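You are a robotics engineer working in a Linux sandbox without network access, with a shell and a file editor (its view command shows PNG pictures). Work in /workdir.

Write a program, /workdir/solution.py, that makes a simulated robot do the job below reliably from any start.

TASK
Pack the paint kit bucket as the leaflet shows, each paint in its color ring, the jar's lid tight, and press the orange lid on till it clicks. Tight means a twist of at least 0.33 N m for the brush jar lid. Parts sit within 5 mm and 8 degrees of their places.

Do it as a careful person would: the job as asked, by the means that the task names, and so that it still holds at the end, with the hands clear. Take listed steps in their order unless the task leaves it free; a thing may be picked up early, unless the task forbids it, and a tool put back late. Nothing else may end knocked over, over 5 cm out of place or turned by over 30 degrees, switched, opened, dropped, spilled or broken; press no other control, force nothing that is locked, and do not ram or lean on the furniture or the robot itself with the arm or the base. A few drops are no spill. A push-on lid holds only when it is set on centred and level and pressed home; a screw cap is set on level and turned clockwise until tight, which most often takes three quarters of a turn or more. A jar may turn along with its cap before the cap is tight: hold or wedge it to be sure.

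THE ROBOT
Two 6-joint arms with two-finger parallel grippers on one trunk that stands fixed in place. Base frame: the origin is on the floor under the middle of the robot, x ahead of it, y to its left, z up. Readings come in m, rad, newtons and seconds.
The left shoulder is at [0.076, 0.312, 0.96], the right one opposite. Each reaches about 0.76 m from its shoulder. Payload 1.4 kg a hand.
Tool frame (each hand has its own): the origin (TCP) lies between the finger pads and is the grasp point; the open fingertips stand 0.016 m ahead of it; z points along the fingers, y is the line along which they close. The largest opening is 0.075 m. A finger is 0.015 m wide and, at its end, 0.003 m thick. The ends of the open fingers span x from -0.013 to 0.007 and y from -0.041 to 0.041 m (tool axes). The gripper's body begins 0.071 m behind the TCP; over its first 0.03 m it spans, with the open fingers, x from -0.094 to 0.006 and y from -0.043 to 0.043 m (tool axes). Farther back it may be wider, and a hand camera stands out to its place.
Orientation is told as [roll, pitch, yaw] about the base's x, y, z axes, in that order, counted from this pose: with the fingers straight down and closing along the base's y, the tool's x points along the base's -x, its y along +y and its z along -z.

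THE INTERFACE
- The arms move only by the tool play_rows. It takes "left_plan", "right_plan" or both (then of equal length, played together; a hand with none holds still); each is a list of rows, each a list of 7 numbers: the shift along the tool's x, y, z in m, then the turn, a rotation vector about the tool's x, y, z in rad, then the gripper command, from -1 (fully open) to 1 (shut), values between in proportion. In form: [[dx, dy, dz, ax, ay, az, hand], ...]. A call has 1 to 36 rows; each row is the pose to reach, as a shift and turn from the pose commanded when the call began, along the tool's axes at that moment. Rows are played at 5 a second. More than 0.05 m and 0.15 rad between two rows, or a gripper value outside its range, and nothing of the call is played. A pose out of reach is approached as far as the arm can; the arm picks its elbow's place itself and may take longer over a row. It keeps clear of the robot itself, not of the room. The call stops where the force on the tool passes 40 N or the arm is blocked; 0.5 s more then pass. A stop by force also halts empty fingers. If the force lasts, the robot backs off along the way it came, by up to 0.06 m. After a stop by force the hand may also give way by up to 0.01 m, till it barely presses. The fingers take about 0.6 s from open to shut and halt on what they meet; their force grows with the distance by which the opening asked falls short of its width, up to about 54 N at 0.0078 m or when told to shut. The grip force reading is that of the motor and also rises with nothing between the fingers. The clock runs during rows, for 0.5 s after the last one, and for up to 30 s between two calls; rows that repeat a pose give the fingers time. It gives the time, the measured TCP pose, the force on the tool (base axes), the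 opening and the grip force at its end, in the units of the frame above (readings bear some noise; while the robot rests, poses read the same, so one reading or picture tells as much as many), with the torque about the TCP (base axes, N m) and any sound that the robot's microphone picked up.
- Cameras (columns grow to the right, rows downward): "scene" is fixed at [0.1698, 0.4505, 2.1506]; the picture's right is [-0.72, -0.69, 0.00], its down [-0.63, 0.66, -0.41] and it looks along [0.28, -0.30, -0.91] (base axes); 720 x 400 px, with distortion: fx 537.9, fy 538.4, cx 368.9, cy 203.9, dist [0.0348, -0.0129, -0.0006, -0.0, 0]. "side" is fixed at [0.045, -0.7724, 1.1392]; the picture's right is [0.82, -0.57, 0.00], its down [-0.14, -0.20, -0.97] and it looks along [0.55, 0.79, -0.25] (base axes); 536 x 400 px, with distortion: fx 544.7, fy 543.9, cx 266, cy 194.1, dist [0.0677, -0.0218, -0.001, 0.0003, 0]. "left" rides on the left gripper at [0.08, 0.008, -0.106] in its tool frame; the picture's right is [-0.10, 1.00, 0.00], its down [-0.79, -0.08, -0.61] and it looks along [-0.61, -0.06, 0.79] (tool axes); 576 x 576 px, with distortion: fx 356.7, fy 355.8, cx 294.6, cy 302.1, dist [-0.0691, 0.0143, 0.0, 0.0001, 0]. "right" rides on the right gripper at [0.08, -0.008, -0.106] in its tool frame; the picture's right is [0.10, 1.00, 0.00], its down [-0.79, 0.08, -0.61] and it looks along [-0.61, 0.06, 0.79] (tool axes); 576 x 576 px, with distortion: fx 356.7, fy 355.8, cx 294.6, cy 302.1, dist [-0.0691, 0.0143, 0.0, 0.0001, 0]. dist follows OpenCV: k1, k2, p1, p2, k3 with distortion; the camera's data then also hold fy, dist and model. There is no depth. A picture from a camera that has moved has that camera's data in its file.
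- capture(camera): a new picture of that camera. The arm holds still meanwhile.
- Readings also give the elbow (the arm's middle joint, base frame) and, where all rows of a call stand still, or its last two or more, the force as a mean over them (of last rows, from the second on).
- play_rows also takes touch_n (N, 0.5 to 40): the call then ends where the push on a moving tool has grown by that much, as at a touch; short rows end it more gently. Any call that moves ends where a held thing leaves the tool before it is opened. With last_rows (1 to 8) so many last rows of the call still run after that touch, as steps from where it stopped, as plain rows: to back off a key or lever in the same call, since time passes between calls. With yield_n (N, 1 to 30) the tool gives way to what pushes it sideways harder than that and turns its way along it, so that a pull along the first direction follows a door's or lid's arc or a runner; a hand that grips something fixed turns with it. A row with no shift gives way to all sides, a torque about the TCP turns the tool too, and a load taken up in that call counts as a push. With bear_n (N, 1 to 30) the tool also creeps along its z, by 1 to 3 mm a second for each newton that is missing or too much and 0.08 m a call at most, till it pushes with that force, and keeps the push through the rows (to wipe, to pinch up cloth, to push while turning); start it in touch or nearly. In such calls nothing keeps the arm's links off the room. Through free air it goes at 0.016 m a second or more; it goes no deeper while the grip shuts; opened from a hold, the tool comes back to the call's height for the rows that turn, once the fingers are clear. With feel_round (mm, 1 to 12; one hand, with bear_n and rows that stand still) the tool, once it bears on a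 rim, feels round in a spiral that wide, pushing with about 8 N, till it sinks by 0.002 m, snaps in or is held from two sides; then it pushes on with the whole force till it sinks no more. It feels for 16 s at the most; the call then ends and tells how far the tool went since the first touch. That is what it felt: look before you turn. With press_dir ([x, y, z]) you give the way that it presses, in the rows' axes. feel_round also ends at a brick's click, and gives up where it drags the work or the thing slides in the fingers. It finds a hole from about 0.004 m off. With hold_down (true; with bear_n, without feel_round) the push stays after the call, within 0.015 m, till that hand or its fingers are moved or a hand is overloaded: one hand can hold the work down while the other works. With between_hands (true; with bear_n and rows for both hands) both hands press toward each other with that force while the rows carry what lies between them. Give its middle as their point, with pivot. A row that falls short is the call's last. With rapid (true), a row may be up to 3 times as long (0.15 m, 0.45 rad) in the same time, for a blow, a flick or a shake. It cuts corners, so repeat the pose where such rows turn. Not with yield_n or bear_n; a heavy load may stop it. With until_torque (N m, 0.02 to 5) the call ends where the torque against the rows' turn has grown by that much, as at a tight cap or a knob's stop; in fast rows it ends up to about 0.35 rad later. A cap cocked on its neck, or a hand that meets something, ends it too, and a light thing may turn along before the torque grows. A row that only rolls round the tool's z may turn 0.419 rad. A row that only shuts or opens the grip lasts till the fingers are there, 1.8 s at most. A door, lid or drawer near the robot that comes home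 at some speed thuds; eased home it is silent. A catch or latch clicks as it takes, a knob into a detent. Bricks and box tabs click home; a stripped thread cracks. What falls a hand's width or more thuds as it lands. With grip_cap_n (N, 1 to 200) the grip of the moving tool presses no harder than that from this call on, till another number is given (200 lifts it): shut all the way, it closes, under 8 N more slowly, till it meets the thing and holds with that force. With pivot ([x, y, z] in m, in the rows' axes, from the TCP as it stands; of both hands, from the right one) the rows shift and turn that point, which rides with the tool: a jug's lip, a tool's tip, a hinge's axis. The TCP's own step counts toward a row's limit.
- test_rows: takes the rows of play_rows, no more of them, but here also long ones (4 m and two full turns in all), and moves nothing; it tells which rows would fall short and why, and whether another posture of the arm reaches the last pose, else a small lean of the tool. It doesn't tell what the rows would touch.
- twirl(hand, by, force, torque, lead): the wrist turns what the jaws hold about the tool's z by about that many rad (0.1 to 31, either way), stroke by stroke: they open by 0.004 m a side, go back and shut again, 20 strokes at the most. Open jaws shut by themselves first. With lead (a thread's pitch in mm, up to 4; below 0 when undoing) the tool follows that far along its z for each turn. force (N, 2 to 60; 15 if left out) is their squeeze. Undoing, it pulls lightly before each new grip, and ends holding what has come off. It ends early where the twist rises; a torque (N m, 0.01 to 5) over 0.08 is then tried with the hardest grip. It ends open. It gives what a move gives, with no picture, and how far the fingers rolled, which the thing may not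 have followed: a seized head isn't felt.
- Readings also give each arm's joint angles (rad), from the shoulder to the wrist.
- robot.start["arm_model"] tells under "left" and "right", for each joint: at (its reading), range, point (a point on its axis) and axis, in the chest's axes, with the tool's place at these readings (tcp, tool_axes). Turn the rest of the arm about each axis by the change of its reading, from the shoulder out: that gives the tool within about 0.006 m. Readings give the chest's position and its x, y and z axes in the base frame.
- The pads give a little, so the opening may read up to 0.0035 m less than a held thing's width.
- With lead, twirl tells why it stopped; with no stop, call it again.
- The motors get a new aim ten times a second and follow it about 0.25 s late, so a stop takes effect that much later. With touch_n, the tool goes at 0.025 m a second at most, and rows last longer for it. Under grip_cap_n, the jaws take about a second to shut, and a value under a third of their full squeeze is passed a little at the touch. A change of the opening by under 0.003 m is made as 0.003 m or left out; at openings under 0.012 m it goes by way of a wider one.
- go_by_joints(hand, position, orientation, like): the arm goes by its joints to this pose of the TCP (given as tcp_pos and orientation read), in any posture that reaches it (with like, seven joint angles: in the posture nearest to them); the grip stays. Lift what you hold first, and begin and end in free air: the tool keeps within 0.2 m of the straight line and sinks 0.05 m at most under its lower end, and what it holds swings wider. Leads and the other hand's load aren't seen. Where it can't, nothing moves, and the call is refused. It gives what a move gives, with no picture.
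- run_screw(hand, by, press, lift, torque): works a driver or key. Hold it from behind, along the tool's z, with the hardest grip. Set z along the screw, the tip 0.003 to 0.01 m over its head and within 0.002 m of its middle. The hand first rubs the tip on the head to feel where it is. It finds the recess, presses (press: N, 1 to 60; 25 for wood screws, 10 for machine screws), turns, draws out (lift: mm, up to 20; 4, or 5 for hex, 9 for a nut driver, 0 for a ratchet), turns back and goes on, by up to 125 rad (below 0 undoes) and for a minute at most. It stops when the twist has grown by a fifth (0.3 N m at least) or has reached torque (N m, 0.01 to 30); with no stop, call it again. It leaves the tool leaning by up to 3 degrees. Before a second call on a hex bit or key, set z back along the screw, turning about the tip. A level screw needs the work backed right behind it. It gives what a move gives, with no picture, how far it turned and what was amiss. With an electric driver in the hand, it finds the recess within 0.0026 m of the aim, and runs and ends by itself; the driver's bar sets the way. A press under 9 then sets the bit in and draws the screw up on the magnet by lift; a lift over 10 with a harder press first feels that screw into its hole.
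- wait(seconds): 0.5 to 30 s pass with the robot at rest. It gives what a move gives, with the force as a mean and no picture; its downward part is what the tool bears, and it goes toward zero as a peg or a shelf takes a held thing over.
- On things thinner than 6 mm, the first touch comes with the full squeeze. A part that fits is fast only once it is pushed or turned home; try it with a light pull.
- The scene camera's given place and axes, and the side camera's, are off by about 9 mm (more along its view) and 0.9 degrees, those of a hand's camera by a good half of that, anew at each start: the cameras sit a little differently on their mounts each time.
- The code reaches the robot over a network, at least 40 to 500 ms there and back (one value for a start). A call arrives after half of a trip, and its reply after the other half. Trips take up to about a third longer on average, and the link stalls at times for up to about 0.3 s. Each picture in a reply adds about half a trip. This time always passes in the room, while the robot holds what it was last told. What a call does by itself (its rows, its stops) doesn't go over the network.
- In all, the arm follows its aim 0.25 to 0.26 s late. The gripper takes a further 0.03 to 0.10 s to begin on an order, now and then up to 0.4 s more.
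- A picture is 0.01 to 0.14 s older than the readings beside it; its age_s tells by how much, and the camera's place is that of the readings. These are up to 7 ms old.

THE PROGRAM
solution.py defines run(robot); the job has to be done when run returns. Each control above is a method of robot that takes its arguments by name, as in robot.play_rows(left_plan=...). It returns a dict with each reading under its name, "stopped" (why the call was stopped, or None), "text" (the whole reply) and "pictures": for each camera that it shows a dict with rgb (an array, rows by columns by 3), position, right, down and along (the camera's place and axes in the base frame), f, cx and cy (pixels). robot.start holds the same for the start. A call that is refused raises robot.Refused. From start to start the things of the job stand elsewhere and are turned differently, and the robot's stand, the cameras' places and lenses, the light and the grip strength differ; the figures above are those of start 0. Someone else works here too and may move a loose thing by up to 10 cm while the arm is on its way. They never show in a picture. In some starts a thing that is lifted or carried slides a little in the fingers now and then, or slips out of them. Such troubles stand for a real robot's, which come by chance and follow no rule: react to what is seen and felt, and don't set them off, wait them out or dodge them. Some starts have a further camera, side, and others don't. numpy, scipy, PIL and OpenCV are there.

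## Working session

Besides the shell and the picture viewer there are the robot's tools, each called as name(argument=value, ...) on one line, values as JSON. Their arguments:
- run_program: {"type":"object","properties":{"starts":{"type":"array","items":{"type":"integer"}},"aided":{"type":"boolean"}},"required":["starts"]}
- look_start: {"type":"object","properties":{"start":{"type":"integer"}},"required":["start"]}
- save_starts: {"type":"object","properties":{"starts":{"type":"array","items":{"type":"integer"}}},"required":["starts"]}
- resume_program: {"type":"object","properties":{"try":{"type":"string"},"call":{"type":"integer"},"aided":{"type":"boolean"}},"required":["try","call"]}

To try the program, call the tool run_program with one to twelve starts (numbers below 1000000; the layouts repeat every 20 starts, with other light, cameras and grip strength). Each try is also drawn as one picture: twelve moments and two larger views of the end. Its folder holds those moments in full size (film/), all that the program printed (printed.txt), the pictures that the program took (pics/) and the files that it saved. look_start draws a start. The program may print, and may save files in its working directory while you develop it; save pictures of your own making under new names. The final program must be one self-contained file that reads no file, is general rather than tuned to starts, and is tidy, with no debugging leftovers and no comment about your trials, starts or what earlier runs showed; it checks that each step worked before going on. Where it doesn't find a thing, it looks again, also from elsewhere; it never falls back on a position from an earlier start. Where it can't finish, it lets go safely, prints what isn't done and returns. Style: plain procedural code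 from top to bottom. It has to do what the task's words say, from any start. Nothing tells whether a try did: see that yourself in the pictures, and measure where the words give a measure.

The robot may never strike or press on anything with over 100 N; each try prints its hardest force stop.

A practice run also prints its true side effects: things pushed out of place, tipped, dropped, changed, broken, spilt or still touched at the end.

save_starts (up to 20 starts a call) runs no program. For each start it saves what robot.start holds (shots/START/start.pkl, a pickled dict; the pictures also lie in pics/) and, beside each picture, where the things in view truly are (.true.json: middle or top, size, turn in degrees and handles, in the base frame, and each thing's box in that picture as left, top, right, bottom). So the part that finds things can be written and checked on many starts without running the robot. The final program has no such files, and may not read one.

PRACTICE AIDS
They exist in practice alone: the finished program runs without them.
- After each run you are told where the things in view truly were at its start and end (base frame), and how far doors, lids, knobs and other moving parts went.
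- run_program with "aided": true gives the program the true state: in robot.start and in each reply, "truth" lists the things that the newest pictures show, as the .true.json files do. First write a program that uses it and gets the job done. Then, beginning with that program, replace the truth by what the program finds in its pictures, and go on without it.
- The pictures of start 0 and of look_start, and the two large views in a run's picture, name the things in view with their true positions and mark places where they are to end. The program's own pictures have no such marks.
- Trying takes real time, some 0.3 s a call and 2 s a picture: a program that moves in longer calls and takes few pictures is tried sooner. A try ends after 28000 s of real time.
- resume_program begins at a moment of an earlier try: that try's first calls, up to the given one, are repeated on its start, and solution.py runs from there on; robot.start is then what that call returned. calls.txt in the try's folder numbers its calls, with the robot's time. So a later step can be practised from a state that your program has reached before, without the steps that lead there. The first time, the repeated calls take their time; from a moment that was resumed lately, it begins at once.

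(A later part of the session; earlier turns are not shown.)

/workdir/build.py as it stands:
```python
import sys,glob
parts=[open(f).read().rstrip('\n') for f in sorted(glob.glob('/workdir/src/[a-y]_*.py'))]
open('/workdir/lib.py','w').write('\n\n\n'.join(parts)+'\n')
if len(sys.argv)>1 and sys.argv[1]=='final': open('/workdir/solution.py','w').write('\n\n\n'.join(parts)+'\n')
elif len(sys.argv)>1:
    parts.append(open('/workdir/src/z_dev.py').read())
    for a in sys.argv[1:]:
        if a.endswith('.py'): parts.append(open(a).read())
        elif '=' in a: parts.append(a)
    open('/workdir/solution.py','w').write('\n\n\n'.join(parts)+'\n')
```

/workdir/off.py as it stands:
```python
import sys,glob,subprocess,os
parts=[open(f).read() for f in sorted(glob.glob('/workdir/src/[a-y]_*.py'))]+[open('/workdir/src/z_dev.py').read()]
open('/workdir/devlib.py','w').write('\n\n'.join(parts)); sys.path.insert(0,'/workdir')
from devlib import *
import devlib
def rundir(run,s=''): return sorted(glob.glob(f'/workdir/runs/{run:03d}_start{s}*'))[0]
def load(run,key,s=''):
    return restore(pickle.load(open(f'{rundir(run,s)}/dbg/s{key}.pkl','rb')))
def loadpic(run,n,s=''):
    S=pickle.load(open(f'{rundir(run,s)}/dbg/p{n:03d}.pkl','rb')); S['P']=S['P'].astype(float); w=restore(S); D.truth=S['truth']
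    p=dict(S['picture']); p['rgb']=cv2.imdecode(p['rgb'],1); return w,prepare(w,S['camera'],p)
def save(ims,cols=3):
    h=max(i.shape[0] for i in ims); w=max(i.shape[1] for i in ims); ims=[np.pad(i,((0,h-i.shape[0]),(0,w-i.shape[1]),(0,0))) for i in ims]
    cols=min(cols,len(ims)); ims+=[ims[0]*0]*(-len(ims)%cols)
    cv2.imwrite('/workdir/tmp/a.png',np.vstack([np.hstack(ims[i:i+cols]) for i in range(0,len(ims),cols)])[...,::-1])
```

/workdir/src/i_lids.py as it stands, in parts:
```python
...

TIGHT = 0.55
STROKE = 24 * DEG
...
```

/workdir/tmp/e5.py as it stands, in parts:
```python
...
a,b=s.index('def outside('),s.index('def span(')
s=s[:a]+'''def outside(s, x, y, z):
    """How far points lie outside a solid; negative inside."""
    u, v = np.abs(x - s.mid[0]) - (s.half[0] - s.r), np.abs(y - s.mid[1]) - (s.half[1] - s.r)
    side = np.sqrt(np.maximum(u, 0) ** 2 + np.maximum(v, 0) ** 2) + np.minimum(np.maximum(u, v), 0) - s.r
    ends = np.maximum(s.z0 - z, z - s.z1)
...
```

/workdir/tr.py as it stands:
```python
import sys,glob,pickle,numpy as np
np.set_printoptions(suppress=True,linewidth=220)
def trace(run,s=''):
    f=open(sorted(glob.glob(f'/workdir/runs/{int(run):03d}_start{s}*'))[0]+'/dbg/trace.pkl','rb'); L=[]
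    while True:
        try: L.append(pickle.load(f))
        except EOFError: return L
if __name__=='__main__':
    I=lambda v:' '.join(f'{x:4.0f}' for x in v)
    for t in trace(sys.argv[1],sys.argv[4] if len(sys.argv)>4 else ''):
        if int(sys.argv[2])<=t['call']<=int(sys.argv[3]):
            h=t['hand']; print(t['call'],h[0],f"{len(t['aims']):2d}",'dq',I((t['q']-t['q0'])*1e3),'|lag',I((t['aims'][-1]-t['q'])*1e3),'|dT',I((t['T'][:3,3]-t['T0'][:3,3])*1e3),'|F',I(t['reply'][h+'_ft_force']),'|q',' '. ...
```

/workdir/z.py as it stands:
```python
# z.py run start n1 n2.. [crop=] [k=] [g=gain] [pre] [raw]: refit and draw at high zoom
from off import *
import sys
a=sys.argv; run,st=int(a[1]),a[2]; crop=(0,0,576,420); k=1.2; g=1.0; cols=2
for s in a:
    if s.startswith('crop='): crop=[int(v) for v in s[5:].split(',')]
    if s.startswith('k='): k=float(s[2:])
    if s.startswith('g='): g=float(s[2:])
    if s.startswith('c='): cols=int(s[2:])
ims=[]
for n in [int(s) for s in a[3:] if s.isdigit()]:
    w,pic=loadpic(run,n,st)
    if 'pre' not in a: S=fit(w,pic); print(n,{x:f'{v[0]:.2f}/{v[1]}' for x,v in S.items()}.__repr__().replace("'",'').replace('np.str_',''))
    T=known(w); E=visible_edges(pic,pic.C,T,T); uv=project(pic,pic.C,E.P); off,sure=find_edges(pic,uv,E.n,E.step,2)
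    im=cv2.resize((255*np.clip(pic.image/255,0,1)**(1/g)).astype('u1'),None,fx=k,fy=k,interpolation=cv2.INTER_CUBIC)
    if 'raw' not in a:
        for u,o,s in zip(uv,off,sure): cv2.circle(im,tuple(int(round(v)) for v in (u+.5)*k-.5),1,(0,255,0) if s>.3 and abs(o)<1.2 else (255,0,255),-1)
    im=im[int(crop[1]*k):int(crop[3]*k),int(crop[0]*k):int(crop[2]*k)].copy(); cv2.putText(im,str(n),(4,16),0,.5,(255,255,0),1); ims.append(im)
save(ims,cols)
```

resume_program(try="036_start10", call=208, aided=true)

```text
start 10: the program ran to its end; ended at 754 s after 158 calls; force stops 0; side effects: none; picture: runs/039_start10/film.png
truly, at the start (base frame, m): paint caddy middle [0.505, -0.29, 0.791], turned -90.0 degrees; travel paint middle [0.455, 0.253, 0.79], turned -16.0 degrees; travel paint middle [0.525, 0.385, 0.79], turned 95.0 degrees; travel paint middle [0.455, 0.385, 0.79], turned -90.0 degrees; travel paint middle [0.525, 0.253, 0.79], turned 169.0 degrees; travel paint middle [0.455, 0.187, 0.79], turned 21.0 degrees; travel paint middle [0.455, 0.319, 0.79], turned -53.0 degrees; varnish bottle middle [0.525, 0.319, 0.79], turned -10.0 degrees; brush jar middle [0.525, 0.187, 0.787], turned -90.0 degrees; brush tray middle [0.68, -0.295, 0.766], turned -90.0 degrees; short foam brush middle [0.445, -0.01, 0.757], turned -90.0 degrees; sponge dauber middle [0.45, -0.14, 0.764], turned -90.0 degrees; short foam brush middle [0.5, -0.01, 0.757], turned -90.0 degrees; sponge dauber middle [0.515, -0.14, 0.764], turned -90.0 degrees; brush jar lid middle [0.455, 0.13, 0.757], turned -90.0 degrees; paint kit lid middle [0.665, 0.285, 0.768], turned -90.0 degrees
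truly, at the end (base frame, m): paint caddy middle [0.454, -0.035, 0.795], turned -91.0 degrees; travel paint middle [0.455, 0.253, 0.79], turned -16.0 degrees; travel paint middle [0.525, 0.385, 0.79], turned 95.0 degrees; travel paint middle [0.455, 0.385, 0.79], turned -90.0 degrees; travel paint middle [0.525, 0.253, 0.79], turned 169.0 degrees; travel paint middle [0.455, 0.187, 0.79], turned 21.0 degrees; travel paint middle [0.455, 0.319, 0.79], turned -53.0 degrees; varnish bottle middle [0.525, 0.319, 0.79], turned -10.0 degrees; brush jar middle [0.417, -0.103, 0.795], turned -157.0 degrees; brush tray middle [0.68, -0.295, 0.766], turned -90.0 degrees; short foam brush middle [0.454, -0.424, 0.757], turned -179.0 degrees; sponge dauber middle [0.413, -0.393, 0.764], turned -91.0 degrees; short foam brush middle [0.412, -0.262, 0.757], turned -90.0 degrees; sponge dauber middle [0.418, 0.146, 0.764], turned -117.0 degrees; brush jar lid middle [0.417, -0.103, 0.829], turned 172.0 degrees; paint kit lid middle [0.665, 0.285, 0.768], turned -90.0 degrees
the jar's lid is tight: 0.55 N m
[366 754s] END real 335
```

```bash
cd /workdir; ./lg 39 | cut -c1-120 | sed 's/ rel tilt/ t/'
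```

```text
[208] == STEP 16 pack cap real 0
[208] take cap at [581.9 -432.2 0. ] right merit 4.0 lean 10 bearing -120
[212] look 56 r all 0.70 | cap 0.95/44 err [7.7 -4. -3.7] tilt 0.0/0
[215] look 57 r all 0.84 | cap 0.90/51 err [7.6 -4. -3.6] tilt 0.0/0
[220] shut 43.9
[220] take -> True
[220] set cap w 43.9 on jar [430.2 -106.9 73.9]
[226] look 58 r all 0.70 | cap 0.74/39 err [-0.1 0.3 1.7] t 8.2/9
[227] look 59 l all 0.81 | cap 1.00/17 err [0. 0.4 1.2] t 8.3/9
[229] look 60 r all 0.74 | cap 0.60/40 err [-0. -0.3 1.2] t 0.5/2
[230] look 61 l all 0.81 | cap 0.45/11 err [0. 0.6 1.1] t 0.4/2
[232] look 62 r all 0.77 | cap 0.57/40 err [0.2 0.2 1.2] t 0.4/1
[233] look 63 l all 0.82 | cap 0.60/10 err [0.4 0.3 1. ] t 0.4/1
[236] look 64 r all 0.76 | cap 0.63/35 err [-0.4 0.6 0.2] t 0.4/1
[236] lower True from [0.5 0.3 16. ] to [-0.2 -0.3 1.2] drop 0 Fz 1.6->4.2
[240] look 65 r all 0.77 | cap 0.64/44 err [1.3 1.3 0.1] t 0.4/0
[240] set_down -> True
[245] look 66 r all 0.74 | cap 0.59/44 err [1.2 1.3 0.2] t 0.5/0
[248] look 67 r all 0.73 | cap 0.68/47 err [1.3 1.3 0.1] t 0.3/0
[250] shut 43.9
[255] look 68 r all 0.76 | cap 0.61/41 err [1.2 1.4 0.1] t 0.1/0
[258] shut 43.9
[263] look 69 r all 0.77 | cap 0.61/44 err [1.1 1.5 0.1] t 0.1/0
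[267] shut 43.7
[272] look 70 r all 0.76 | cap 0.60/42 err [1. 1.6 0.1] t 0.2/0
[275] shut 43.6
[275] screw_on -> True
[279] look 71 l all 0.95 | cap 0.99/19 err [0.3 0.5 -1.4] t 33.9/34
[283] twist -0.00 left 0.02 F [3.9 2.7 2.5] [-2.4 1.9 0.2] yaw -20
[284] shut 39.6
[285] twist 0.11 left -0.04 F [3.3 1.2 1.4] [-1.8 1.8 1.5] yaw -27
[286] twist 0.10 left -0.03 F [3.8 1.7 2.3] [-2.8 2.6 0.7] yaw -35
[287] twist 0.10 left -0.06 F [1.8 1.8 0. ] [-2.6 2. 1.3] yaw -43
[288] twist 0.07 left -0.09 F [3.2 1.4 1.4] [-1.8 1.9 0.9] yaw -51
[289] twist 0.06 left -0.10 F [3.3 1.7 1.4] [-2. 2.6 0. ] yaw -59
[290] twist 0.08 left -0.09 F [2.3 1.3 0.6] [-1.5 1.6 1. ] yaw -67
[291] twist 0.08 left -0.08 F [4.2 1.1 1.1] [-1.9 1.5 -0.1] yaw -75
[292] twist 0.08 left -0.01 F [3.8 1.4 0.8] [-1.7 2.5 -0.4] yaw -84
[293] twist 0.04 left -0.01 F [4.1 1.1 2. ] [-1.2 0.8 -0.2] yaw -92
[294] twist 0.09 left -0.04 F [3.3 1.3 1.9] [-1.4 1. -0.4] yaw -100
[298] look 72 r all 0.79 low:jar0.4/19 | cap 0.81/47 err [-0.7 0.6 -0.3] t 33.8/34
[300] shut 43.9
[300] regrip -> None
[301] twist 0.10 left 0.00 F [3.6 1. 2.5] [-1.1 0.8 -0.3] yaw -22
[302] twist 0.09 left -0.04 F [3.6 2. 1.6] [-2.5 1.8 0. ] yaw -30
[303] twist 0.06 left 0.00 F [4.1 2.5 2.7] [-2. 1.2 0.3] yaw -38
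[304] twist 0.08 left -0.05 F [4.1 2.3 1. ] [-1.3 0.4 0.9] yaw -46
[305] twist 0.09 left -0.05 F [3.9 2.4 1.8] [-1.9 1.5 -0.7] yaw -54
[306] twist 0.07 left -0.06 F [3.2 0.9 1.1] [-1.3 1.3 1. ] yaw -62
[307] twist 0.06 left -0.02 F [2.8 0.5 1.8] [-1.1 0.7 0.5] yaw -70
[308] twist 0.06 left -0.05 F [3.5 1.6 1.6] [-0.3 0.1 0.1] yaw -78
[309] twist 0.06 left -0.02 F [4.6 2.7 1. ] [-1.2 1.2 0.3] yaw -86
[310] twist 0.08 left -0.05 F [3.6 1.9 2. ] [-1.1 1. 0.3] yaw -94
[314] look 73 r all 0.78 low:jar0.4/19 | cap 0.81/46 err [-0.8 -0.1 -0.2] t 33.6/33
[315] shut 43.9
[315] regrip -> None
[316] twist 0.06 left -0.07 F [4.4 2.2 1.6] [-1. 0.6 0.5] yaw -22
[317] twist 0.08 left -0.04 F [4.1 2.9 1.4] [-2. 0.3 0.5] yaw -31
[318] twist 0.12 left -0.11 F [5. 2.4 2.2] [-0.7 -0.1 0. ] yaw -38
[319] twist 0.37 left -0.26 F [1.8 2.6 0.1] [0.8 0.8 1.7] yaw -45
[320] twist 0.40 left -0.34 F [4.2 2. 2.1] [-1.7 0.8 1. ] yaw -48
[321] twist 0.45 left -0.35 F [3.6 2.6 1.7] [-0.5 -0.4 0.4] yaw -50
[322] twist 0.48 left -0.38 F [4. 2.6 1.9] [-0.1 1. 0.7] yaw -53
[323] twist 0.55 left -0.48 F [3.3 2.1 3.1] [-1. 0.7 1.3] yaw -56
[323] twist_tight -> True
[327] tighten -> True
[327] set jar w 43.9 on caddy [425.6 -105.1 7.5]
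[330] look 74 r all 0.82 | cap 0.67/42 err [-0.4 -0. 1.5] t 12.2/12
[332] look 75 r all 0.75 | cap 0.55/42 err [-0.7 -0.4 1.9] t 0.5/1
[336] look 76 r all 0.76 | cap 0.55/42 err [-0.3 -0.5 1. ] t 0.5/0
[340] look 77 r all 0.76 | cap 0.55/42 err [-0.6 -0.2 1.3] t 0.4/0
[344] look 78 r all 0.78 | cap 0.55/42 err [-0.2 -0.4 1.8] t 1.0/1
[348] lower False from [2.8 2.1 34.4] to [3. 1.5 23.7] drop 12 Fz 0.2->8.9
[351] look 79 r all 0.74 | cap 0.52/42 err [-0.7 0. 1.6] t 0.6/1
[355] look 80 r all 0.77 | cap 0.55/42 err [-0.3 -0.6 1.2] t 0.4/0
[359] look 81 r all 0.78 | cap 0.55/42 err [-1. -0.2 1.6] t 0.8/0
[362] look 82 r all 0.76 | cap 0.55/42 err [-0.9 -0.5 1.7] t 1.4/1
[362] lower True from [-0.6 -0.9 30.2] to [-2.2 -1.5 8.4] drop 12 Fz -0.1->1.4
[366] look 83 r all 0.78 | cap 0.64/45 err [-0.8 1. 0.2] t 0.3/0
[366] set_down -> True
[366] STOP 17
[366] END real 335
```

```bash
cd /workdir; sed -i 's/^TIGHT = 0.55/TIGHT = 0.6/' src/i_lids.py
python build.py dev VERB=1
```

```text
(no output)
```

run_program(starts=[11,13,14,15,16,17,18,19], aided=true)

```text
start 11: the program ran to its end; ended at 1839 s after 903 calls; force stops 0; side effects: none; picture: runs/040_start11/film.png
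truly, at the start (base frame, m): paint caddy middle [0.505, -0.29, 0.791], turned -90.0 degrees; travel paint middle [0.455, 0.253, 0.79], turned -16.0 degrees; travel paint middle [0.525, 0.385, 0.79], turned 95.0 degrees; travel paint middle [0.455, 0.385, 0.79], turned -90.0 degrees; travel paint middle [0.525, 0.253, 0.79], turned 169.0 degrees; travel paint middle [0.455, 0.187, 0.79], turned 21.0 degrees; travel paint middle [0.455, 0.319, 0.79], turned -53.0 degrees; varnish bottle middle [0.525, 0.319, 0.79], turned -10.0 degrees; brush jar middle [0.525, 0.187, 0.787], turned -90.0 degrees; brush tray middle [0.68, -0.295, 0.766], turned -90.0 degrees; short foam brush middle [0.445, -0.01, 0.757], turned -90.0 degrees; sponge dauber middle [0.45, -0.14, 0.764], turned -90.0 degrees; short foam brush middle [0.5, -0.01, 0.757], turned -90.0 degrees; sponge dauber middle [0.515, -0.14, 0.764], turned -90.0 degrees; brush jar lid middle [0.455, 0.13, 0.757], turned -90.0 degrees; paint kit lid middle [0.665, 0.285, 0.768], turned -90.0 degrees
truly, at the end (base frame, m): paint caddy middle [0.469, -0.024, 0.795], turned -92.0 degrees; travel paint middle [0.433, 0.047, 0.798], turned -125.0 degrees; travel paint middle [0.432, 0.0, 0.798], turned 179.0 degrees; travel paint middle [0.43, -0.046, 0.798], turned -108.0 degrees; travel paint middle [0.51, 0.045, 0.798], turned -39.0 degrees; travel paint middle [0.508, -0.002, 0.798], turned -52.0 degrees; travel paint middle [0.508, -0.049, 0.798], turned -109.0 degrees; varnish bottle middle [0.504, -0.094, 0.798], turned -76.0 degrees; brush jar middle [0.43, -0.091, 0.795], turned -137.0 degrees; brush tray middle [0.471, -0.024, 0.864], turned -92.0 degrees; short foam brush middle [0.426, -0.021, 0.859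], turned -92.0 degrees; sponge dauber middle [0.468, -0.091, 0.866], turned -67.0 degrees; short foam brush middle [0.518, -0.027, 0.859], turned -93.0 degrees; sponge dauber middle [0.472, 0.043, 0.866], turned -26.0 degrees; brush jar lid middle [0.43, -0.091, 0.829], turned 173.0 degrees; paint kit lid middle [0.47, -0.024, 0.893], turned -92.0 degrees
the jar's lid is tight: 0.67 N m
[903 1838s] END real 2293

start 13: the program ran to its end; ended at 2030 s after 1023 calls; force stops 0; side effects: none; picture: runs/040_start13/film.png
truly, at the start (base frame, m): paint caddy middle [0.505, -0.29, 0.791], turned -90.0 degrees; travel paint middle [0.455, 0.253, 0.79], turned -16.0 degrees; travel paint middle [0.525, 0.385, 0.79], turned 95.0 degrees; travel paint middle [0.455, 0.385, 0.79], turned -90.0 degrees; travel paint middle [0.525, 0.253, 0.79], turned 169.0 degrees; travel paint middle [0.455, 0.187, 0.79], turned 21.0 degrees; travel paint middle [0.455, 0.319, 0.79], turned -53.0 degrees; varnish bottle middle [0.525, 0.319, 0.79], turned -10.0 degrees; brush jar middle [0.525, 0.187, 0.787], turned -90.0 degrees; brush tray middle [0.68, -0.295, 0.766], turned -90.0 degrees; short foam brush middle [0.445, -0.01, 0.757], turned -90.0 degrees; sponge dauber middle [0.45, -0.14, 0.764], turned -90.0 degrees; short foam brush middle [0.5, -0.01, 0.757], turned -90.0 degrees; sponge dauber middle [0.515, -0.14, 0.764], turned -90.0 degrees; brush jar lid middle [0.455, 0.13, 0.757], turned -90.0 degrees; paint kit lid middle [0.665, 0.285, 0.768], turned -90.0 degrees
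truly, at the end (base frame, m): paint caddy middle [0.464, -0.037, 0.795], turned -89.0 degrees; travel paint middle [0.424, 0.031, 0.798], turned -100.0 degrees; travel paint middle [0.423, -0.015, 0.798], turned 171.0 degrees; travel paint middle [0.425, -0.061, 0.798], turned -12.0 degrees; travel paint middle [0.502, 0.034, 0.798], turned -36.0 degrees; travel paint middle [0.504, -0.013, 0.798], turned -145.0 degrees; travel paint middle [0.504, -0.06, 0.798], turned -99.0 degrees; varnish bottle middle [0.503, -0.104, 0.798], turned -72.0 degrees; brush jar middle [0.428, -0.104, 0.795], turned -62.0 degrees; brush tray middle [0.465, -0.038, 0.864], turned -89.0 degrees; short foam brush middle [0.419, -0.041, 0.859], turned -89.0 degrees; sponge dauber middle [0.467, -0.104, 0.866], turned -133.0 degrees; short foam brush middle [0.512, -0.039, 0.859], turned -90.0 degrees; sponge dauber middle [0.463, 0.028, 0.866], turned 14.0 degrees; brush jar lid middle [0.428, -0.104, 0.829], turned 147.0 degrees; paint kit lid middle [0.464, -0.038, 0.893], turned -88.0 degrees
the jar's lid is tight: 0.60 N m
[1023 2030s] END real 2501

start 14: the program ran to its end; ended at 1557 s after 834 calls; force stops 0; side effects: none; picture: runs/040_start14/film.png
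truly, at the start (base frame, m): paint caddy middle [0.505, -0.29, 0.791], turned -90.0 degrees; travel paint middle [0.455, 0.253, 0.79], turned -16.0 degrees; travel paint middle [0.525, 0.385, 0.79], turned 95.0 degrees; travel paint middle [0.455, 0.385, 0.79], turned -90.0 degrees; travel paint middle [0.525, 0.253, 0.79], turned 169.0 degrees; travel paint middle [0.455, 0.187, 0.79], turned 21.0 degrees; travel paint middle [0.455, 0.319, 0.79], turned -53.0 degrees; varnish bottle middle [0.525, 0.319, 0.79], turned -10.0 degrees; brush jar middle [0.525, 0.187, 0.787], turned -90.0 degrees; brush tray middle [0.68, -0.295, 0.766], turned -90.0 degrees; short foam brush middle [0.445, -0.01, 0.757], turned -90.0 degrees; sponge dauber middle [0.45, -0.14, 0.764], turned -90.0 degrees; short foam brush middle [0.5, -0.01, 0.757], turned -90.0 degrees; sponge dauber middle [0.515, -0.14, 0.764], turned -90.0 degrees; brush jar lid middle [0.455, 0.13, 0.757], turned -90.0 degrees; paint kit lid middle [0.665, 0.285, 0.768], turned -90.0 degrees
truly, at the end (base frame, m): paint caddy middle [0.461, -0.038, 0.795], turned -92.0 degrees; travel paint middle [0.424, 0.034, 0.798], turned -60.0 degrees; travel paint middle [0.424, -0.014, 0.798], turned -175.0 degrees; travel paint middle [0.422, -0.06, 0.798], turned -1.0 degrees; travel paint middle [0.503, 0.031, 0.798], turned -40.0 degrees; travel paint middle [0.501, -0.015, 0.798], turned -160.0 degrees; travel paint middle [0.498, -0.061, 0.798], turned -101.0 degrees; varnish bottle middle [0.496, -0.107, 0.798], turned -64.0 degrees; brush jar middle [0.424, -0.104, 0.795], turned -160.0 degrees; brush tray middle [0.46, -0.038, 0.864], turned -92.0 degrees; short foam brush middle [0.413, -0.036,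 0.859], turned -93.0 degrees; sponge dauber middle [0.458, -0.104, 0.866], turned -60.0 degrees; short foam brush middle [0.505, -0.041, 0.859], turned -92.0 degrees; sponge dauber middle [0.464, 0.027, 0.866], turned -40.0 degrees; brush jar lid middle [0.424, -0.104, 0.829], turned 153.0 degrees; paint kit lid middle [0.46, -0.038, 0.893], turned -92.0 degrees
the jar's lid is tight: 0.65 N m
[834 1557s] END real 1978

start 15: the program ran to its end; ended at 1780 s after 909 calls; force stops 0; side effects: none; picture: runs/040_start15/film.png
truly, at the start (base frame, m): paint caddy middle [0.505, -0.29, 0.791], turned -90.0 degrees; travel paint middle [0.455, 0.253, 0.79], turned -16.0 degrees; travel paint middle [0.525, 0.385, 0.79], turned 95.0 degrees; travel paint middle [0.455, 0.385, 0.79], turned -90.0 degrees; travel paint middle [0.525, 0.253, 0.79], turned 169.0 degrees; travel paint middle [0.455, 0.187, 0.79], turned 21.0 degrees; travel paint middle [0.455, 0.319, 0.79], turned -53.0 degrees; varnish bottle middle [0.525, 0.319, 0.79], turned -10.0 degrees; brush jar middle [0.525, 0.187, 0.787], turned -90.0 degrees; brush tray middle [0.68, -0.295, 0.766], turned -90.0 degrees; short foam brush middle [0.445, -0.01, 0.757], turned -90.0 degrees; sponge dauber middle [0.45, -0.14, 0.764], turned -90.0 degrees; short foam brush middle [0.5, -0.01, 0.757], turned -90.0 degrees; sponge dauber middle [0.515, -0.14, 0.764], turned -90.0 degrees; brush jar lid middle [0.455, 0.13, 0.757], turned -90.0 degrees; paint kit lid middle [0.665, 0.285, 0.768], turned -90.0 degrees
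truly, at the end (base frame, m): paint caddy middle [0.462, -0.029, 0.795], turned -90.0 degrees; travel paint middle [0.422, 0.039, 0.798], turned -16.0 degrees; travel paint middle [0.423, -0.007, 0.798], turned -159.0 degrees; travel paint middle [0.424, -0.053, 0.798], turned 2.0 degrees; travel paint middle [0.501, 0.041, 0.798], turned -36.0 degrees; travel paint middle [0.501, -0.005, 0.798], turned -160.0 degrees; travel paint middle [0.501, -0.052, 0.798], turned -101.0 degrees; varnish bottle middle [0.501, -0.098, 0.798], turned -73.0 degrees; brush jar middle [0.427, -0.096, 0.795], turned -86.0 degrees; brush tray middle [0.465, -0.028, 0.864], turned -89.0 degrees; short foam brush middle [0.512, -0.028, 0.859], turned -90.0 degrees; sponge dauber middle [0.464, 0.038, 0.866], turned -119.0 degrees; short foam brush middle [0.42, -0.029, 0.859], turned -90.0 degrees; sponge dauber middle [0.467, -0.093, 0.866], turned -11.0 degrees; brush jar lid middle [0.427, -0.096, 0.828], turned 109.0 degrees; paint kit lid middle [0.464, -0.028, 0.893], turned -90.0 degrees
the jar's lid is tight: 0.64 N m
[909 1780s] END real 2210

start 16: the program ran to its end; ended at 1834 s after 980 calls; force stops 0; side effects: none; picture: runs/040_start16/film.png
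truly, at the start (base frame, m): paint caddy middle [0.505, -0.29, 0.791], turned -90.0 degrees; travel paint middle [0.455, 0.253, 0.79], turned -16.0 degrees; travel paint middle [0.525, 0.385, 0.79], turned 95.0 degrees; travel paint middle [0.455, 0.385, 0.79], turned -90.0 degrees; travel paint middle [0.525, 0.253, 0.79], turned 169.0 degrees; travel paint middle [0.455, 0.187, 0.79], turned 21.0 degrees; travel paint middle [0.455, 0.319, 0.79], turned -53.0 degrees; varnish bottle middle [0.525, 0.319, 0.79], turned -10.0 degrees; brush jar middle [0.525, 0.187, 0.787], turned -90.0 degrees; brush tray middle [0.68, -0.295, 0.766], turned -90.0 degrees; short foam brush middle [0.445, -0.01, 0.757], turned -90.0 degrees; sponge dauber middle [0.45, -0.14, 0.764], turned -90.0 degrees; short foam brush middle [0.5, -0.01, 0.757], turned -90.0 degrees; sponge dauber middle [0.515, -0.14, 0.764], turned -90.0 degrees; brush jar lid middle [0.455, 0.13, 0.757], turned -90.0 degrees; paint kit lid middle [0.665, 0.285, 0.768], turned -90.0 degrees
truly, at the end (base frame, m): paint caddy middle [0.467, -0.023, 0.795], turned -89.0 degrees; travel paint middle [0.427, 0.045, 0.798], turned 61.0 degrees; travel paint middle [0.429, -0.002, 0.798], turned -164.0 degrees; travel paint middle [0.429, -0.047, 0.798], turned 8.0 degrees; travel paint middle [0.505, 0.048, 0.798], turned -53.0 degrees; travel paint middle [0.505, 0.001, 0.798], turned -156.0 degrees; travel paint middle [0.506, -0.044, 0.798], turned -94.0 degrees; varnish bottle middle [0.506, -0.09, 0.798], turned -70.0 degrees; brush jar middle [0.433, -0.092, 0.795], turned -85.0 degrees; brush tray middle [0.467, -0.022, 0.864], turned -89.0 degrees; short foam brush middle [0.514, -0.021, 0.859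], turned -89.0 degrees; sponge dauber middle [0.466, 0.045, 0.866], turned -91.0 degrees; short foam brush middle [0.423, -0.023, 0.859], turned -89.0 degrees; sponge dauber middle [0.47, -0.086, 0.866], turned 2.0 degrees; brush jar lid middle [0.433, -0.092, 0.829], turned 156.0 degrees; paint kit lid middle [0.466, -0.021, 0.893], turned -89.0 degrees
the jar's lid is tight: 0.65 N m
[980 1834s] END real 2255

start 17: the program ran to its end; ended at 1632 s after 895 calls; force stops 0; side effects: none; picture: runs/040_start17/film.png
truly, at the start (base frame, m): paint caddy middle [0.505, -0.29, 0.791], turned -90.0 degrees; travel paint middle [0.455, 0.253, 0.79], turned -16.0 degrees; travel paint middle [0.525, 0.385, 0.79], turned 95.0 degrees; travel paint middle [0.455, 0.385, 0.79], turned -90.0 degrees; travel paint middle [0.525, 0.253, 0.79], turned 169.0 degrees; travel paint middle [0.455, 0.187, 0.79], turned 21.0 degrees; travel paint middle [0.455, 0.319, 0.79], turned -53.0 degrees; varnish bottle middle [0.525, 0.319, 0.79], turned -10.0 degrees; brush jar middle [0.525, 0.187, 0.787], turned -90.0 degrees; brush tray middle [0.68, -0.295, 0.766], turned -90.0 degrees; short foam brush middle [0.445, -0.01, 0.757], turned -90.0 degrees; sponge dauber middle [0.45, -0.14, 0.764], turned -90.0 degrees; short foam brush middle [0.5, -0.01, 0.757], turned -90.0 degrees; sponge dauber middle [0.515, -0.14, 0.764], turned -90.0 degrees; brush jar lid middle [0.455, 0.13, 0.757], turned -90.0 degrees; paint kit lid middle [0.665, 0.285, 0.768], turned -90.0 degrees
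truly, at the end (base frame, m): paint caddy middle [0.464, -0.02, 0.795], turned -91.0 degrees; travel paint middle [0.425, 0.05, 0.798], turned -59.0 degrees; travel paint middle [0.425, 0.003, 0.798], turned -146.0 degrees; travel paint middle [0.426, -0.043, 0.798], turned 171.0 degrees; travel paint middle [0.504, 0.05, 0.798], turned -54.0 degrees; travel paint middle [0.503, 0.003, 0.798], turned -176.0 degrees; travel paint middle [0.501, -0.043, 0.798], turned -104.0 degrees; varnish bottle middle [0.502, -0.089, 0.798], turned -61.0 degrees; brush jar middle [0.428, -0.087, 0.795], turned -170.0 degrees; brush tray middle [0.463, -0.022, 0.864], turned -91.0 degrees; short foam brush middle [0.419, -0.02, 0.859], turned -90.0 degrees; sponge dauber middle [0.463, 0.043, 0.866], turned 156.0 degrees; short foam brush middle [0.509, -0.023, 0.859], turned -92.0 degrees; sponge dauber middle [0.463, -0.088, 0.866], turned -109.0 degrees; brush jar lid middle [0.428, -0.087, 0.829], turned 170.0 degrees; paint kit lid middle [0.463, -0.021, 0.893], turned -91.0 degrees
the jar's lid is tight: 0.61 N m
[895 1632s] END real 2164

start 18: the program ran to its end; ended at 1210 s after 606 calls; force stops 0; side effects: none; picture: runs/040_start18/film.png
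truly, at the start (base frame, m): paint caddy middle [0.505, -0.29, 0.791], turned -90.0 degrees; travel paint middle [0.455, 0.253, 0.79], turned -16.0 degrees; travel paint middle [0.525, 0.385, 0.79], turned 95.0 degrees; travel paint middle [0.455, 0.385, 0.79], turned -90.0 degrees; travel paint middle [0.525, 0.253, 0.79], turned 169.0 degrees; travel paint middle [0.455, 0.187, 0.79], turned 21.0 degrees; travel paint middle [0.455, 0.319, 0.79], turned -53.0 degrees; varnish bottle middle [0.525, 0.319, 0.79], turned -10.0 degrees; brush jar middle [0.525, 0.187, 0.787], turned -90.0 degrees; brush tray middle [0.68, -0.295, 0.766], turned -90.0 degrees; short foam brush middle [0.445, -0.01, 0.757], turned -90.0 degrees; sponge dauber middle [0.45, -0.14, 0.764], turned -90.0 degrees; short foam brush middle [0.5, -0.01, 0.757], turned -90.0 degrees; sponge dauber middle [0.515, -0.14, 0.764], turned -90.0 degrees; brush jar lid middle [0.455, 0.13, 0.757], turned -90.0 degrees; paint kit lid middle [0.665, 0.285, 0.768], turned -90.0 degrees
truly, at the end (base frame, m): paint caddy middle [0.459, -0.04, 0.795], turned -90.0 degrees; travel paint middle [0.42, 0.03, 0.798], turned -58.0 degrees; travel paint middle [0.419, -0.018, 0.798], turned -161.0 degrees; travel paint middle [0.419, -0.064, 0.798], turned 12.0 degrees; travel paint middle [0.525, 0.253, 0.79], turned 169.0 degrees; travel paint middle [0.488, -0.008, 0.811], turned -159.0 degrees; travel paint middle [0.496, -0.064, 0.798], turned -103.0 degrees; varnish bottle middle [0.495, -0.109, 0.798], turned -73.0 degrees; brush jar middle [0.424, -0.107, 0.795], turned -164.0 degrees; brush tray middle [0.674, -0.218, 0.766], turned -90.0 degrees; short foam brush middle [0.452, -0.428, 0.757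], turned -180.0 degrees; sponge dauber middle [0.408, -0.384, 0.764], turned -95.0 degrees; short foam brush middle [0.414, 0.356, 0.757], turned -90.0 degrees; sponge dauber middle [0.412, -0.24, 0.764], turned -1.0 degrees; brush jar lid middle [0.424, -0.107, 0.829], turned 174.0 degrees; paint kit lid middle [0.665, 0.285, 0.768], turned -90.0 degrees
the jar's lid is tight: 0.61 N m
lution.py", line 1322, in hunt
    raise RuntimeError(f"the {name} was not found")
RuntimeError: the blue was not found

[606 1210s] END real 1595

start 19: the program ran to its end; ended at 1453 s after 756 calls; force stops 0; side effects: none; picture: runs/040_start19/film.png
truly, at the start (base frame, m): paint caddy middle [0.505, -0.29, 0.791], turned -90.0 degrees; travel paint middle [0.455, 0.253, 0.79], turned -16.0 degrees; travel paint middle [0.525, 0.385, 0.79], turned 95.0 degrees; travel paint middle [0.455, 0.385, 0.79], turned -90.0 degrees; travel paint middle [0.525, 0.253, 0.79], turned 169.0 degrees; travel paint middle [0.455, 0.187, 0.79], turned 21.0 degrees; travel paint middle [0.455, 0.319, 0.79], turned -53.0 degrees; varnish bottle middle [0.525, 0.319, 0.79], turned -10.0 degrees; brush jar middle [0.525, 0.187, 0.787], turned -90.0 degrees; brush tray middle [0.68, -0.295, 0.766], turned -90.0 degrees; short foam brush middle [0.445, -0.01, 0.757], turned -90.0 degrees; sponge dauber middle [0.45, -0.14, 0.764], turned -90.0 degrees; short foam brush middle [0.5, -0.01, 0.757], turned -90.0 degrees; sponge dauber middle [0.515, -0.14, 0.764], turned -90.0 degrees; brush jar lid middle [0.455, 0.13, 0.757], turned -90.0 degrees; paint kit lid middle [0.665, 0.285, 0.768], turned -90.0 degrees
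truly, at the end (base frame, m): paint caddy middle [0.445, -0.041, 0.795], turned -91.0 degrees; travel paint middle [0.407, 0.029, 0.798], turned -15.0 degrees; travel paint middle [0.407, -0.018, 0.798], turned -148.0 degrees; travel paint middle [0.406, -0.064, 0.798], turned 3.0 degrees; travel paint middle [0.486, 0.026, 0.798], turned -42.0 degrees; travel paint middle [0.485, -0.019, 0.798], turned -159.0 degrees; travel paint middle [0.483, -0.065, 0.798], turned -104.0 degrees; varnish bottle middle [0.482, -0.111, 0.798], turned -67.0 degrees; brush jar middle [0.408, -0.107, 0.795], turned -91.0 degrees; brush tray middle [0.447, -0.04, 0.864], turned -92.0 degrees; short foam brush middle [0.493, -0.042, 0.859], turned -92.0 degrees; sponge dauber middle [0.444, -0.107, 0.866], turned -88.0 degrees; short foam brush middle [0.401, -0.038, 0.859], turned -92.0 degrees; sponge dauber middle [0.448, 0.026, 0.866], turned -30.0 degrees; brush jar lid middle [0.408, -0.107, 0.829], turned 5.0 degrees; paint kit lid middle [0.446, -0.041, 0.893], turned -92.0 degrees
the jar's lid is tight: 0.61 N m
[756 1453s] END real 1870
```

```bash
cd /workdir; ./sm 40 | cut -c1-420
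```

```text
#### /workdir/runs/040_start11

0 brush 1 [11] R21/91 ->(394 -262) v 
1 brush 2 [43] R8/89 ->(440 -432) v 
2 cap [63] R30/74 ->(567 -435) v 
3 dauber 1 [88] R0/-75 ->(400 -397) v 
4 dauber 2 [109] R22/1 ->(406 143) v 
13 bucket [131] R30/-1 ->(455 -30) v 
14 caddy [157] R30/89 v 
15 jar [181] L30/6 v 
16 cap [203] R0/-120 xxxv screw_on regrip regrip tighten v 
17 varnish [376] L30/4 v 
18 yellow [413] L20/75 v 
19 orange [438] L0/-41 v 
20 red [467] L10/17 v 
21 purple [493] L22/-7 xxxxxxxxxxSET-FAIL[581] ->(400 350) v L30/-0 v 
22 blue [617] L22/-3 v 
23 green [652] L10/71 v 
24 tray [677] R30/-1 xv 
25 brush 1 [729] R22/91 v 
26 brush 2 [761] R0/1 v 
27 dauber 1 [792] R22/0 v 
28 dauber 2 [822] L30/-0 v 
29 lid [851] draw_near L30/-90 xv {play_rows {} heard: snap} END real 2293 

#### /workdir/runs/040_start13

0 brush 1 [11] R21/92 ->(407 -253) v 
1 brush 2 [42] R8/91 ->(456 -423) v 
2 cap [62] R30/72 ->(578 -422) v 
3 dauber 1 [83] R0/-72 ->(415 -389) v 
4 dauber 2 [104] R22/0 ->(588 -184) v 
13 bucket [124] L30/0 ->(455 -30) {play_rows {} stopped in row 1 (left hand): the held thing left the tool; the commanded p} SET-FAIL[140] NOTE LOST bucket at [621.4   2.9  20.9] hunt bucket L30/4 ->(455 -30) v 
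14 caddy [171] R30/90 v 
15 jar [201] L20/84 v 
16 cap [240] R10/-120 v screw_on regrip regrip tighten v 
17 varnish [391] L37/-12 xv 
18 yellow [435] L10/-18 v 
19 orange [468] L0/-30 v 
20 red [494] L10/1 v 
21 purple [528] L22/1 xxxxxxxv 
22 blue [622] L10/18 v 
23 green [652] L10/74 xv 
24 tray [717] R37/0 xxxxxxxxxxSET-FAIL[838] v 
25 brush 1 [860] R22/90 v 
26 brush 2 [890] R0/1 v 
27 dauber 1 [924] R22/0 v 
28 dauber 2 [953] R22/-0 v 
29 lid [978] draw_near L30/-90 xv {play_rows {} heard: snap} END real 2501 

#### /workdir/runs/040_start14

0 brush 1 [11] R21/91 ->(407 -242) v 
1 brush 2 [41] R8/90 ->(456 -422) v 
2 cap [64] R30/74 ->(582 -423) v 
3 dauber 1 [86] R22/-52 ->(410 150) v 
4 dauber 2 [108] R8/-1 ->(420 -389) v 
13 bucket [132] L37/0 ->(455 -30) v 
14 caddy [157] R15/90 v 
15 jar [183] L30/5 v 
16 cap [220] R10/-120 v screw_on regrip regrip tighten v 
17 varnish [360] L37/-8 xv 
18 yellow [401] L10/-30 v 
19 orange [431] L0/-45 v 
20 red [453] L0/-2 xv 
21 purple [506] L30/2 xv 
22 blue [550] L10/29 xv 
23 green [611] L10/72 v 
24 tray [642] R37/1 TAKE-FAIL[661] R37/2 TAKE-FAIL[663] R45/5 v 
25 brush 1 [696] R22/90 v 
26 brush 2 [721] R8/0 v 
27 dauber 1 [746] L8/-0 v 
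28 dauber 2 [770] R8/-0 v 
29 lid [792] draw_near L30/-89 v {play_rows {} heard: snap} END real 1978 

#### /workdir/runs/040_start15

0 brush 1 [11] R8/90 ->(457 -430) v 
1 brush 2 [36] R15/90 TAKE-FAIL[40] L21/-91 ->(412 386) v 
2 cap [73] R30/76 ->(585 -414) v 
3 dauber 1 [95] R22/0 ->(412 135) v 
4 dauber 2 [117] R0/-75 ->(415 -380) v 
13 bucket [139] L37/0 ->(455 -30) v 
14 caddy [171] R30/90 v 
15 jar [195] L20/85 xv 
16 cap [240] R10/-120 v screw_on regrip regrip tighten v 
17 varnish [386] L37/-12 v 
18 yellow [416] L10/-31 v 
19 orange [443] L0/-60 v 
20 red [469] L0/0 v 
21 purple [501] L22/1 SET-FAIL[513] ->(428 243) v L22/-0 xxv 
22 blue [577] L10/31 v 
23 green [608] L10/73 v 
24 tray [646] R37/0 xxxxSET-FAIL[712] hunt bucket xxv 
25 brush 1 [762] R22/1 v 
26 brush 2 [797] L15/-90 v 
27 dauber 1 [821] L8/45 v 
28 dauber 2 [843] R8/-0 v 
29 lid [867] draw_near L30/-90 v {play_rows {} heard: snap} END real 2210 

#### /workdir/runs/040_start16

0 brush 1 [11] R8/89 ->(448 -427) v 
1 brush 2 [34] L21/-92 ->(408 363) v 
2 cap [69] R30/77 ->(575 -425) v 
3 dauber 1 [93] R8/1 ->(408 -389) v 
4 dauber 2 [113] R8/-89 ->(408 -341) v 
13 bucket [136] R30/-1 ->(455 -30) v 
14 caddy [169] R30/89 v 
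15 jar [195] L20/84 v 
16 cap [225] R0/-120 xxxxxxxxxxSET-FAIL[391] v screw_on regrip regrip tighten v 
17 varnish [514] L37/-14 v 
18 yellow [552] L10/-37 v 
19 orange [579] L0/-56 v 
20 red [615] L15/-3 xv 
21 purple [653] L30/-4 v 
22 blue [683] L10/28 v 
23 green [715] L10/87 v 
24 tray [749] R37/-0 TAKE-FAIL[753] R37/-1 TAKE-FAIL[759] hunt tray R45/-2 TAKE-FAIL[772] hunt tray R30/0 TAKE-FAIL[791] R37/-0 xv 
25 brush 1 [840] R22/0 v 
26 brush 2 [866] L8/-90 v 
27 dauber 1 [890] R22/0 v 
28 dauber 2 [919] R8/0 v 
29 lid [941] draw_near L30/-90 v {play_rows {} heard: snap} END real 2255 

#### /workdir/runs/040_start17

0 brush 1 [10] R21/91 ->(448 -433) v 
1 brush 2 [41] R0/89 ->(411 -326) v 
2 cap [67] R30/75 ->(584 -423) v 
3 dauber 1 [92] R22/-7 ->(416 141) v 
4 dauber 2 [113] R0/-71 ->(412 -230) v 
13 bucket [133] R30/-1 ->(455 -30) v 
14 caddy [153] R15/89 v 
15 jar [180] L30/5 v 
16 cap [211] R10/-120 v screw_on regrip regrip tighten v 
17 varnish [355] L37/-10 v 
18 yellow [381] L22/-7 v 
19 orange [410] L0/-75 v 
20 red [434] L0/-4 v 
21 purple [466] L22/5 SET-FAIL[475] ->(422 289) v L30/0 v 
22 blue [515] L10/45 v 
23 green [553] L10/86 v 
24 tray [583] R37/-1 xxxxxxxxxxSET-FAIL[707] xv 
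25 brush 1 [745] R22/-0 v 
26 brush 2 [778] R8/89 v 
27 dauber 1 [804] L10/15 v 
28 dauber 2 [827] R8/-0 v 
29 lid [854] draw_near L30/-90 v {play_rows {} heard: snap} END real 2164 

#### /workdir/runs/040_start18

0 brush 1 [10] R8/91 ->(456 -423) v 
1 brush 2 [30] R15/90 TAKE-FAIL[34] L21/-91 ->(412 366) v 
2 cap [68] R30/72 ->(590 -410) v 
3 dauber 1 [91] R8/5 ->(414 -378) v 
4 dauber 2 [114] R8/-89 ->(414 -234) v 
13 bucket [134] L37/-0 ->(455 -30) v 
14 caddy [161] R15/90 v 
15 jar [191] L30/2 v 
16 cap [230] R10/-120 v hunt tray screw_on regrip regrip tighten v 
17 varnish [380] L37/-12 xv 
18 yellow [412] L10/-43 v 
19 orange [441] L0/-59 v 
20 red [469] L0/-3 v 
21 purple [498] L30/5 xxv 
22 blue [549] L10/43 v SET-FAIL[589] hunt blue END real 1595 
RuntimeError: the blue was not found
#### /workdir/runs/040_start19

0 brush 1 [10] R8/91 ->(421 -240) v 
1 brush 2 [34] L21/-91 ->(413 383) v 
2 cap [68] R30/74 ->(431 -419) v 
3 dauber 1 [93] R30/-46 ->(421 156) v 
4 dauber 2 [114] R8/0 ->(491 -418) v 
13 bucket [135] L37/1 ->(455 -30) v 
14 caddy [155] R22/91 v 
15 jar [186] L20/89 v 
16 cap [215] R0/-0 v screw_on regrip regrip tighten v 
17 varnish [363] L30/-2 v 
18 yellow [388] L10/-33 v 
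19 orange [415] L0/-58 v 
20 red [443] L0/-1 v 
21 purple [470] L22/5 v 
22 blue [497] L10/29 v 
23 green [528] L10/75 v 
24 tray [557] R45/1 TAKE-FAIL[561] hunt tray R45/1 TAKE-FAIL[571] hunt tray R45/2 v 
25 brush 1 [604] R22/90 v 
26 brush 2 [637] L8/-89 v 
27 dauber 1 [665] L8/-0 v 
28 dauber 2 [689] R8/0 v 
29 lid [713] draw_near L22/-90 v {play_rows {} heard: snap} END real 1870 
```

```bash
cd /workdir; ./lg 40 18 | awk '/STEP 22/,/END/' | cut -c1-150 | head -30; python tr.py 40 576 590 18 | cut -c1-200
```

```text
[549] == STEP 22 pack blue real 1408
[549] take blue at [454.7 195.6 -0. ] left merit 5.0 lean 10 bearing 43
[553] look 133 l all 0.72 | blue 0.77/73 err [5.2 10.5 -7.8] tilt 0.0/0
[556] look 134 l all 0.73 | blue 0.84/89 err [5.1 10.4 -7.8] tilt 0.0/0
[559] look 135 l all 0.73 | blue 0.87/90 err [5.1 10.4 -7.8] tilt 0.0/0
[561] shut 24.8
[561] take -> True
[561] set blue w 24.8 on caddy [497.7 -9.7 7.7]
[566] look 136 l all 0.77 | blue 0.69/67 err [1.2 0.1 -0.3] rel tilt 9.4/10
[568] look 137 l all 0.69 low:yellow0.2/49 | blue 0.60/68 err [0.3 0.1 -1.9] rel tilt 1.2/1
[572] look 138 l all 0.70 | blue 0.59/68 err [-0.6 0.2 -2.1] rel tilt 0.6/1
[576] look 139 l all 0.69 | blue 0.63/68 err [-1. 0.4 -2.8] rel tilt 0.1/0
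[580] look 140 l all 0.70 | blue 0.49/74 err [-2.1 0.2 -7.2] rel tilt 4.2/1
[583] look 141 l all 0.69 | blue 0.57/60 err [-2.5 -0.1 -8. ] rel tilt 4.6/2
[585] lower True from [5.5 -2.3 33.2] to [8.8 -2.8 13.9] drop 6 Fz 1.2->8.0
[589] look 142 l all 0.68 low:blue0.1/45 | blue 0.07/45 err [10. -9. -13.3] rel tilt 0.1/26
[589] set_down -> False
[589] hunt blue
[594] look 143 r all 0.64 low:blue0.1/61,varnish0.1/116,yellow0.4/55 | blue 0.15/61 err [10.1 -9.2 -13.3] rel tilt 0.1/26
[594] locate -> []
[596] look 144 r all 0.93 | blue 0.00/0 err [10.1 -9.2 -13.3] rel tilt 0.1/26
[596] locate -> []
[598] look 145 r all 0.71 low:blue0.2/55 | blue 0.16/55 err [10.2 -9.2 -13.3] rel tilt 0.1/26
[598] locate -> []
[602] look 146 l all 0.81 | blue 0.00/0 err [10.2 -9.2 -13.3] rel tilt 0.1/26
[602] locate -> []
[604] look 147 l all 0.72 low:blue0.1/70 | blue 0.09/70 err [10.1 -9.2 -13.3] rel tilt 0.0/26
[604] locate -> []
[606] look 148 s all 0.72 low:blue0.0/25,caddy0.3/151,orange0.2/21,yellow0.2/24 | blue 0.04/25 err [10.1 -9.2 -13.3] rel tilt 0.0/26
[606] locate -> []
577 l 10 dq   -2    5  -78   58   -0    7 |lag    4    5   46  -41  -12  -10 |dT    2   -1   17 |F   -1   -1    0 |q 0.75 1.13 0.52 1.42 1.74 -1.80
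578 l  7 dq    3   -6   88  -54    0   -1 |lag    2   12   -2  -17  -11   -9 |dT   -4    3  -20 |F   -2    0    0 |q 0.75 1.12 0.61 1.37 1.74 -1.80
579 l 10 dq   -3    1  -67   23    5   -3 |lag    3   14   20  -18  -15   -6 |dT    7   -4   18 |F    2   -2    1 |q 0.75 1.12 0.55 1.39 1.75 -1.80
581 l 12 dq   -2  -29  122  -99   -2   -5 |lag    5  -22    4   -9  -12   -1 |dT    1    1  -16 |F    5   -5    0 |q 0.74 1.10 0.67 1.29 1.74 -1.81
582 l  7 dq    1  -19   41  -30    1    1 |lag    4   -5    1  -15  -14   -2 |dT   -0    0   -1 |F    4   -4    2 |q 0.74 1.08 0.71 1.26 1.74 -1.80
584 l  5 dq    1    0    8  -11    3    0 |lag    3   44   41  -53  -16   -2 |dT    1   -0   -2 |F    1   -3    8 |q 0.75 1.08 0.72 1.25 1.75 -1.80
585 l  4 dq    2  -20   45  -35    6    0 |lag    1   65   35  -59  -22   -2 |dT    0    1   -1 |F   -3    1    8 |q 0.75 1.06 0.76 1.21 1.75 -1.80
586 l  4 dq   -1   -1   -6    3    4   -0 |lag    1    1    6   -3   -4    0 |dT    1    0    2 |F   -0   -2    1 |q 0.75 1.06 0.76 1.22 1.76 -1.80
587 l  3 dq   -6    0   -5    5   -0   -1 |lag    7    0   11   -8   -4    1 |dT    1    1    1 |F   -3    3   -0 |q 0.74 1.06 0.75 1.22 1.76 -1.81
588 l  6 dq    5  -74  -28   49    6    4 |lag   10  -29   37  -23    8    8 |dT    1   -0   46 |F    6   -3    1 |q 0.75 0.98 0.72 1.27 1.76 -1.80
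590 l  2 dq   -1   -1  -81   56    1   -2 |lag   11   48  -41   45    7    9 |dT    2   -2   22 |F   -5    5   -1 |q 0.75 0.98 0.64 1.33 1.76 -1.80
```

```bash
cd /workdir; python m.py 40 s=start18 138 139 140 141 142 143 k=0.72
```

```text
(no output)
```

View /workdir/tmp/a.png

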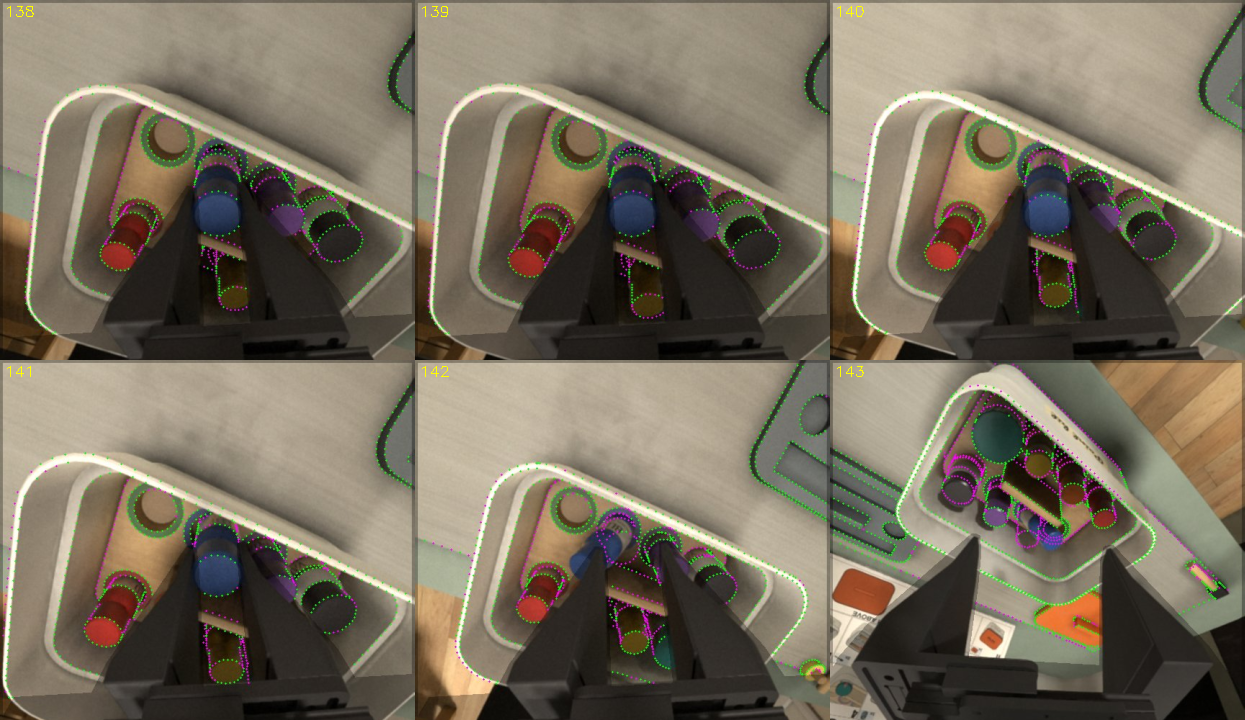

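```bash
cd /workdir; python z.py 40 18 137 139 140 crop=230,170,380,350 k=2.8 g=1.5 c=3 >/dev/null; cp tmp/a.png tmp/b.png; python z.py 40 18 137 139 140 crop=230,170,380,350 k=2.8 g=1.5 c=3 raw >/dev/null; python -c "
import cv2,numpy as np
cv2.imwrite('tmp/a.png',np.vstack([cv2.imread('tmp/b.png'),cv2.imread('tmp/a.png')]))"
```

```text
(no output)
```

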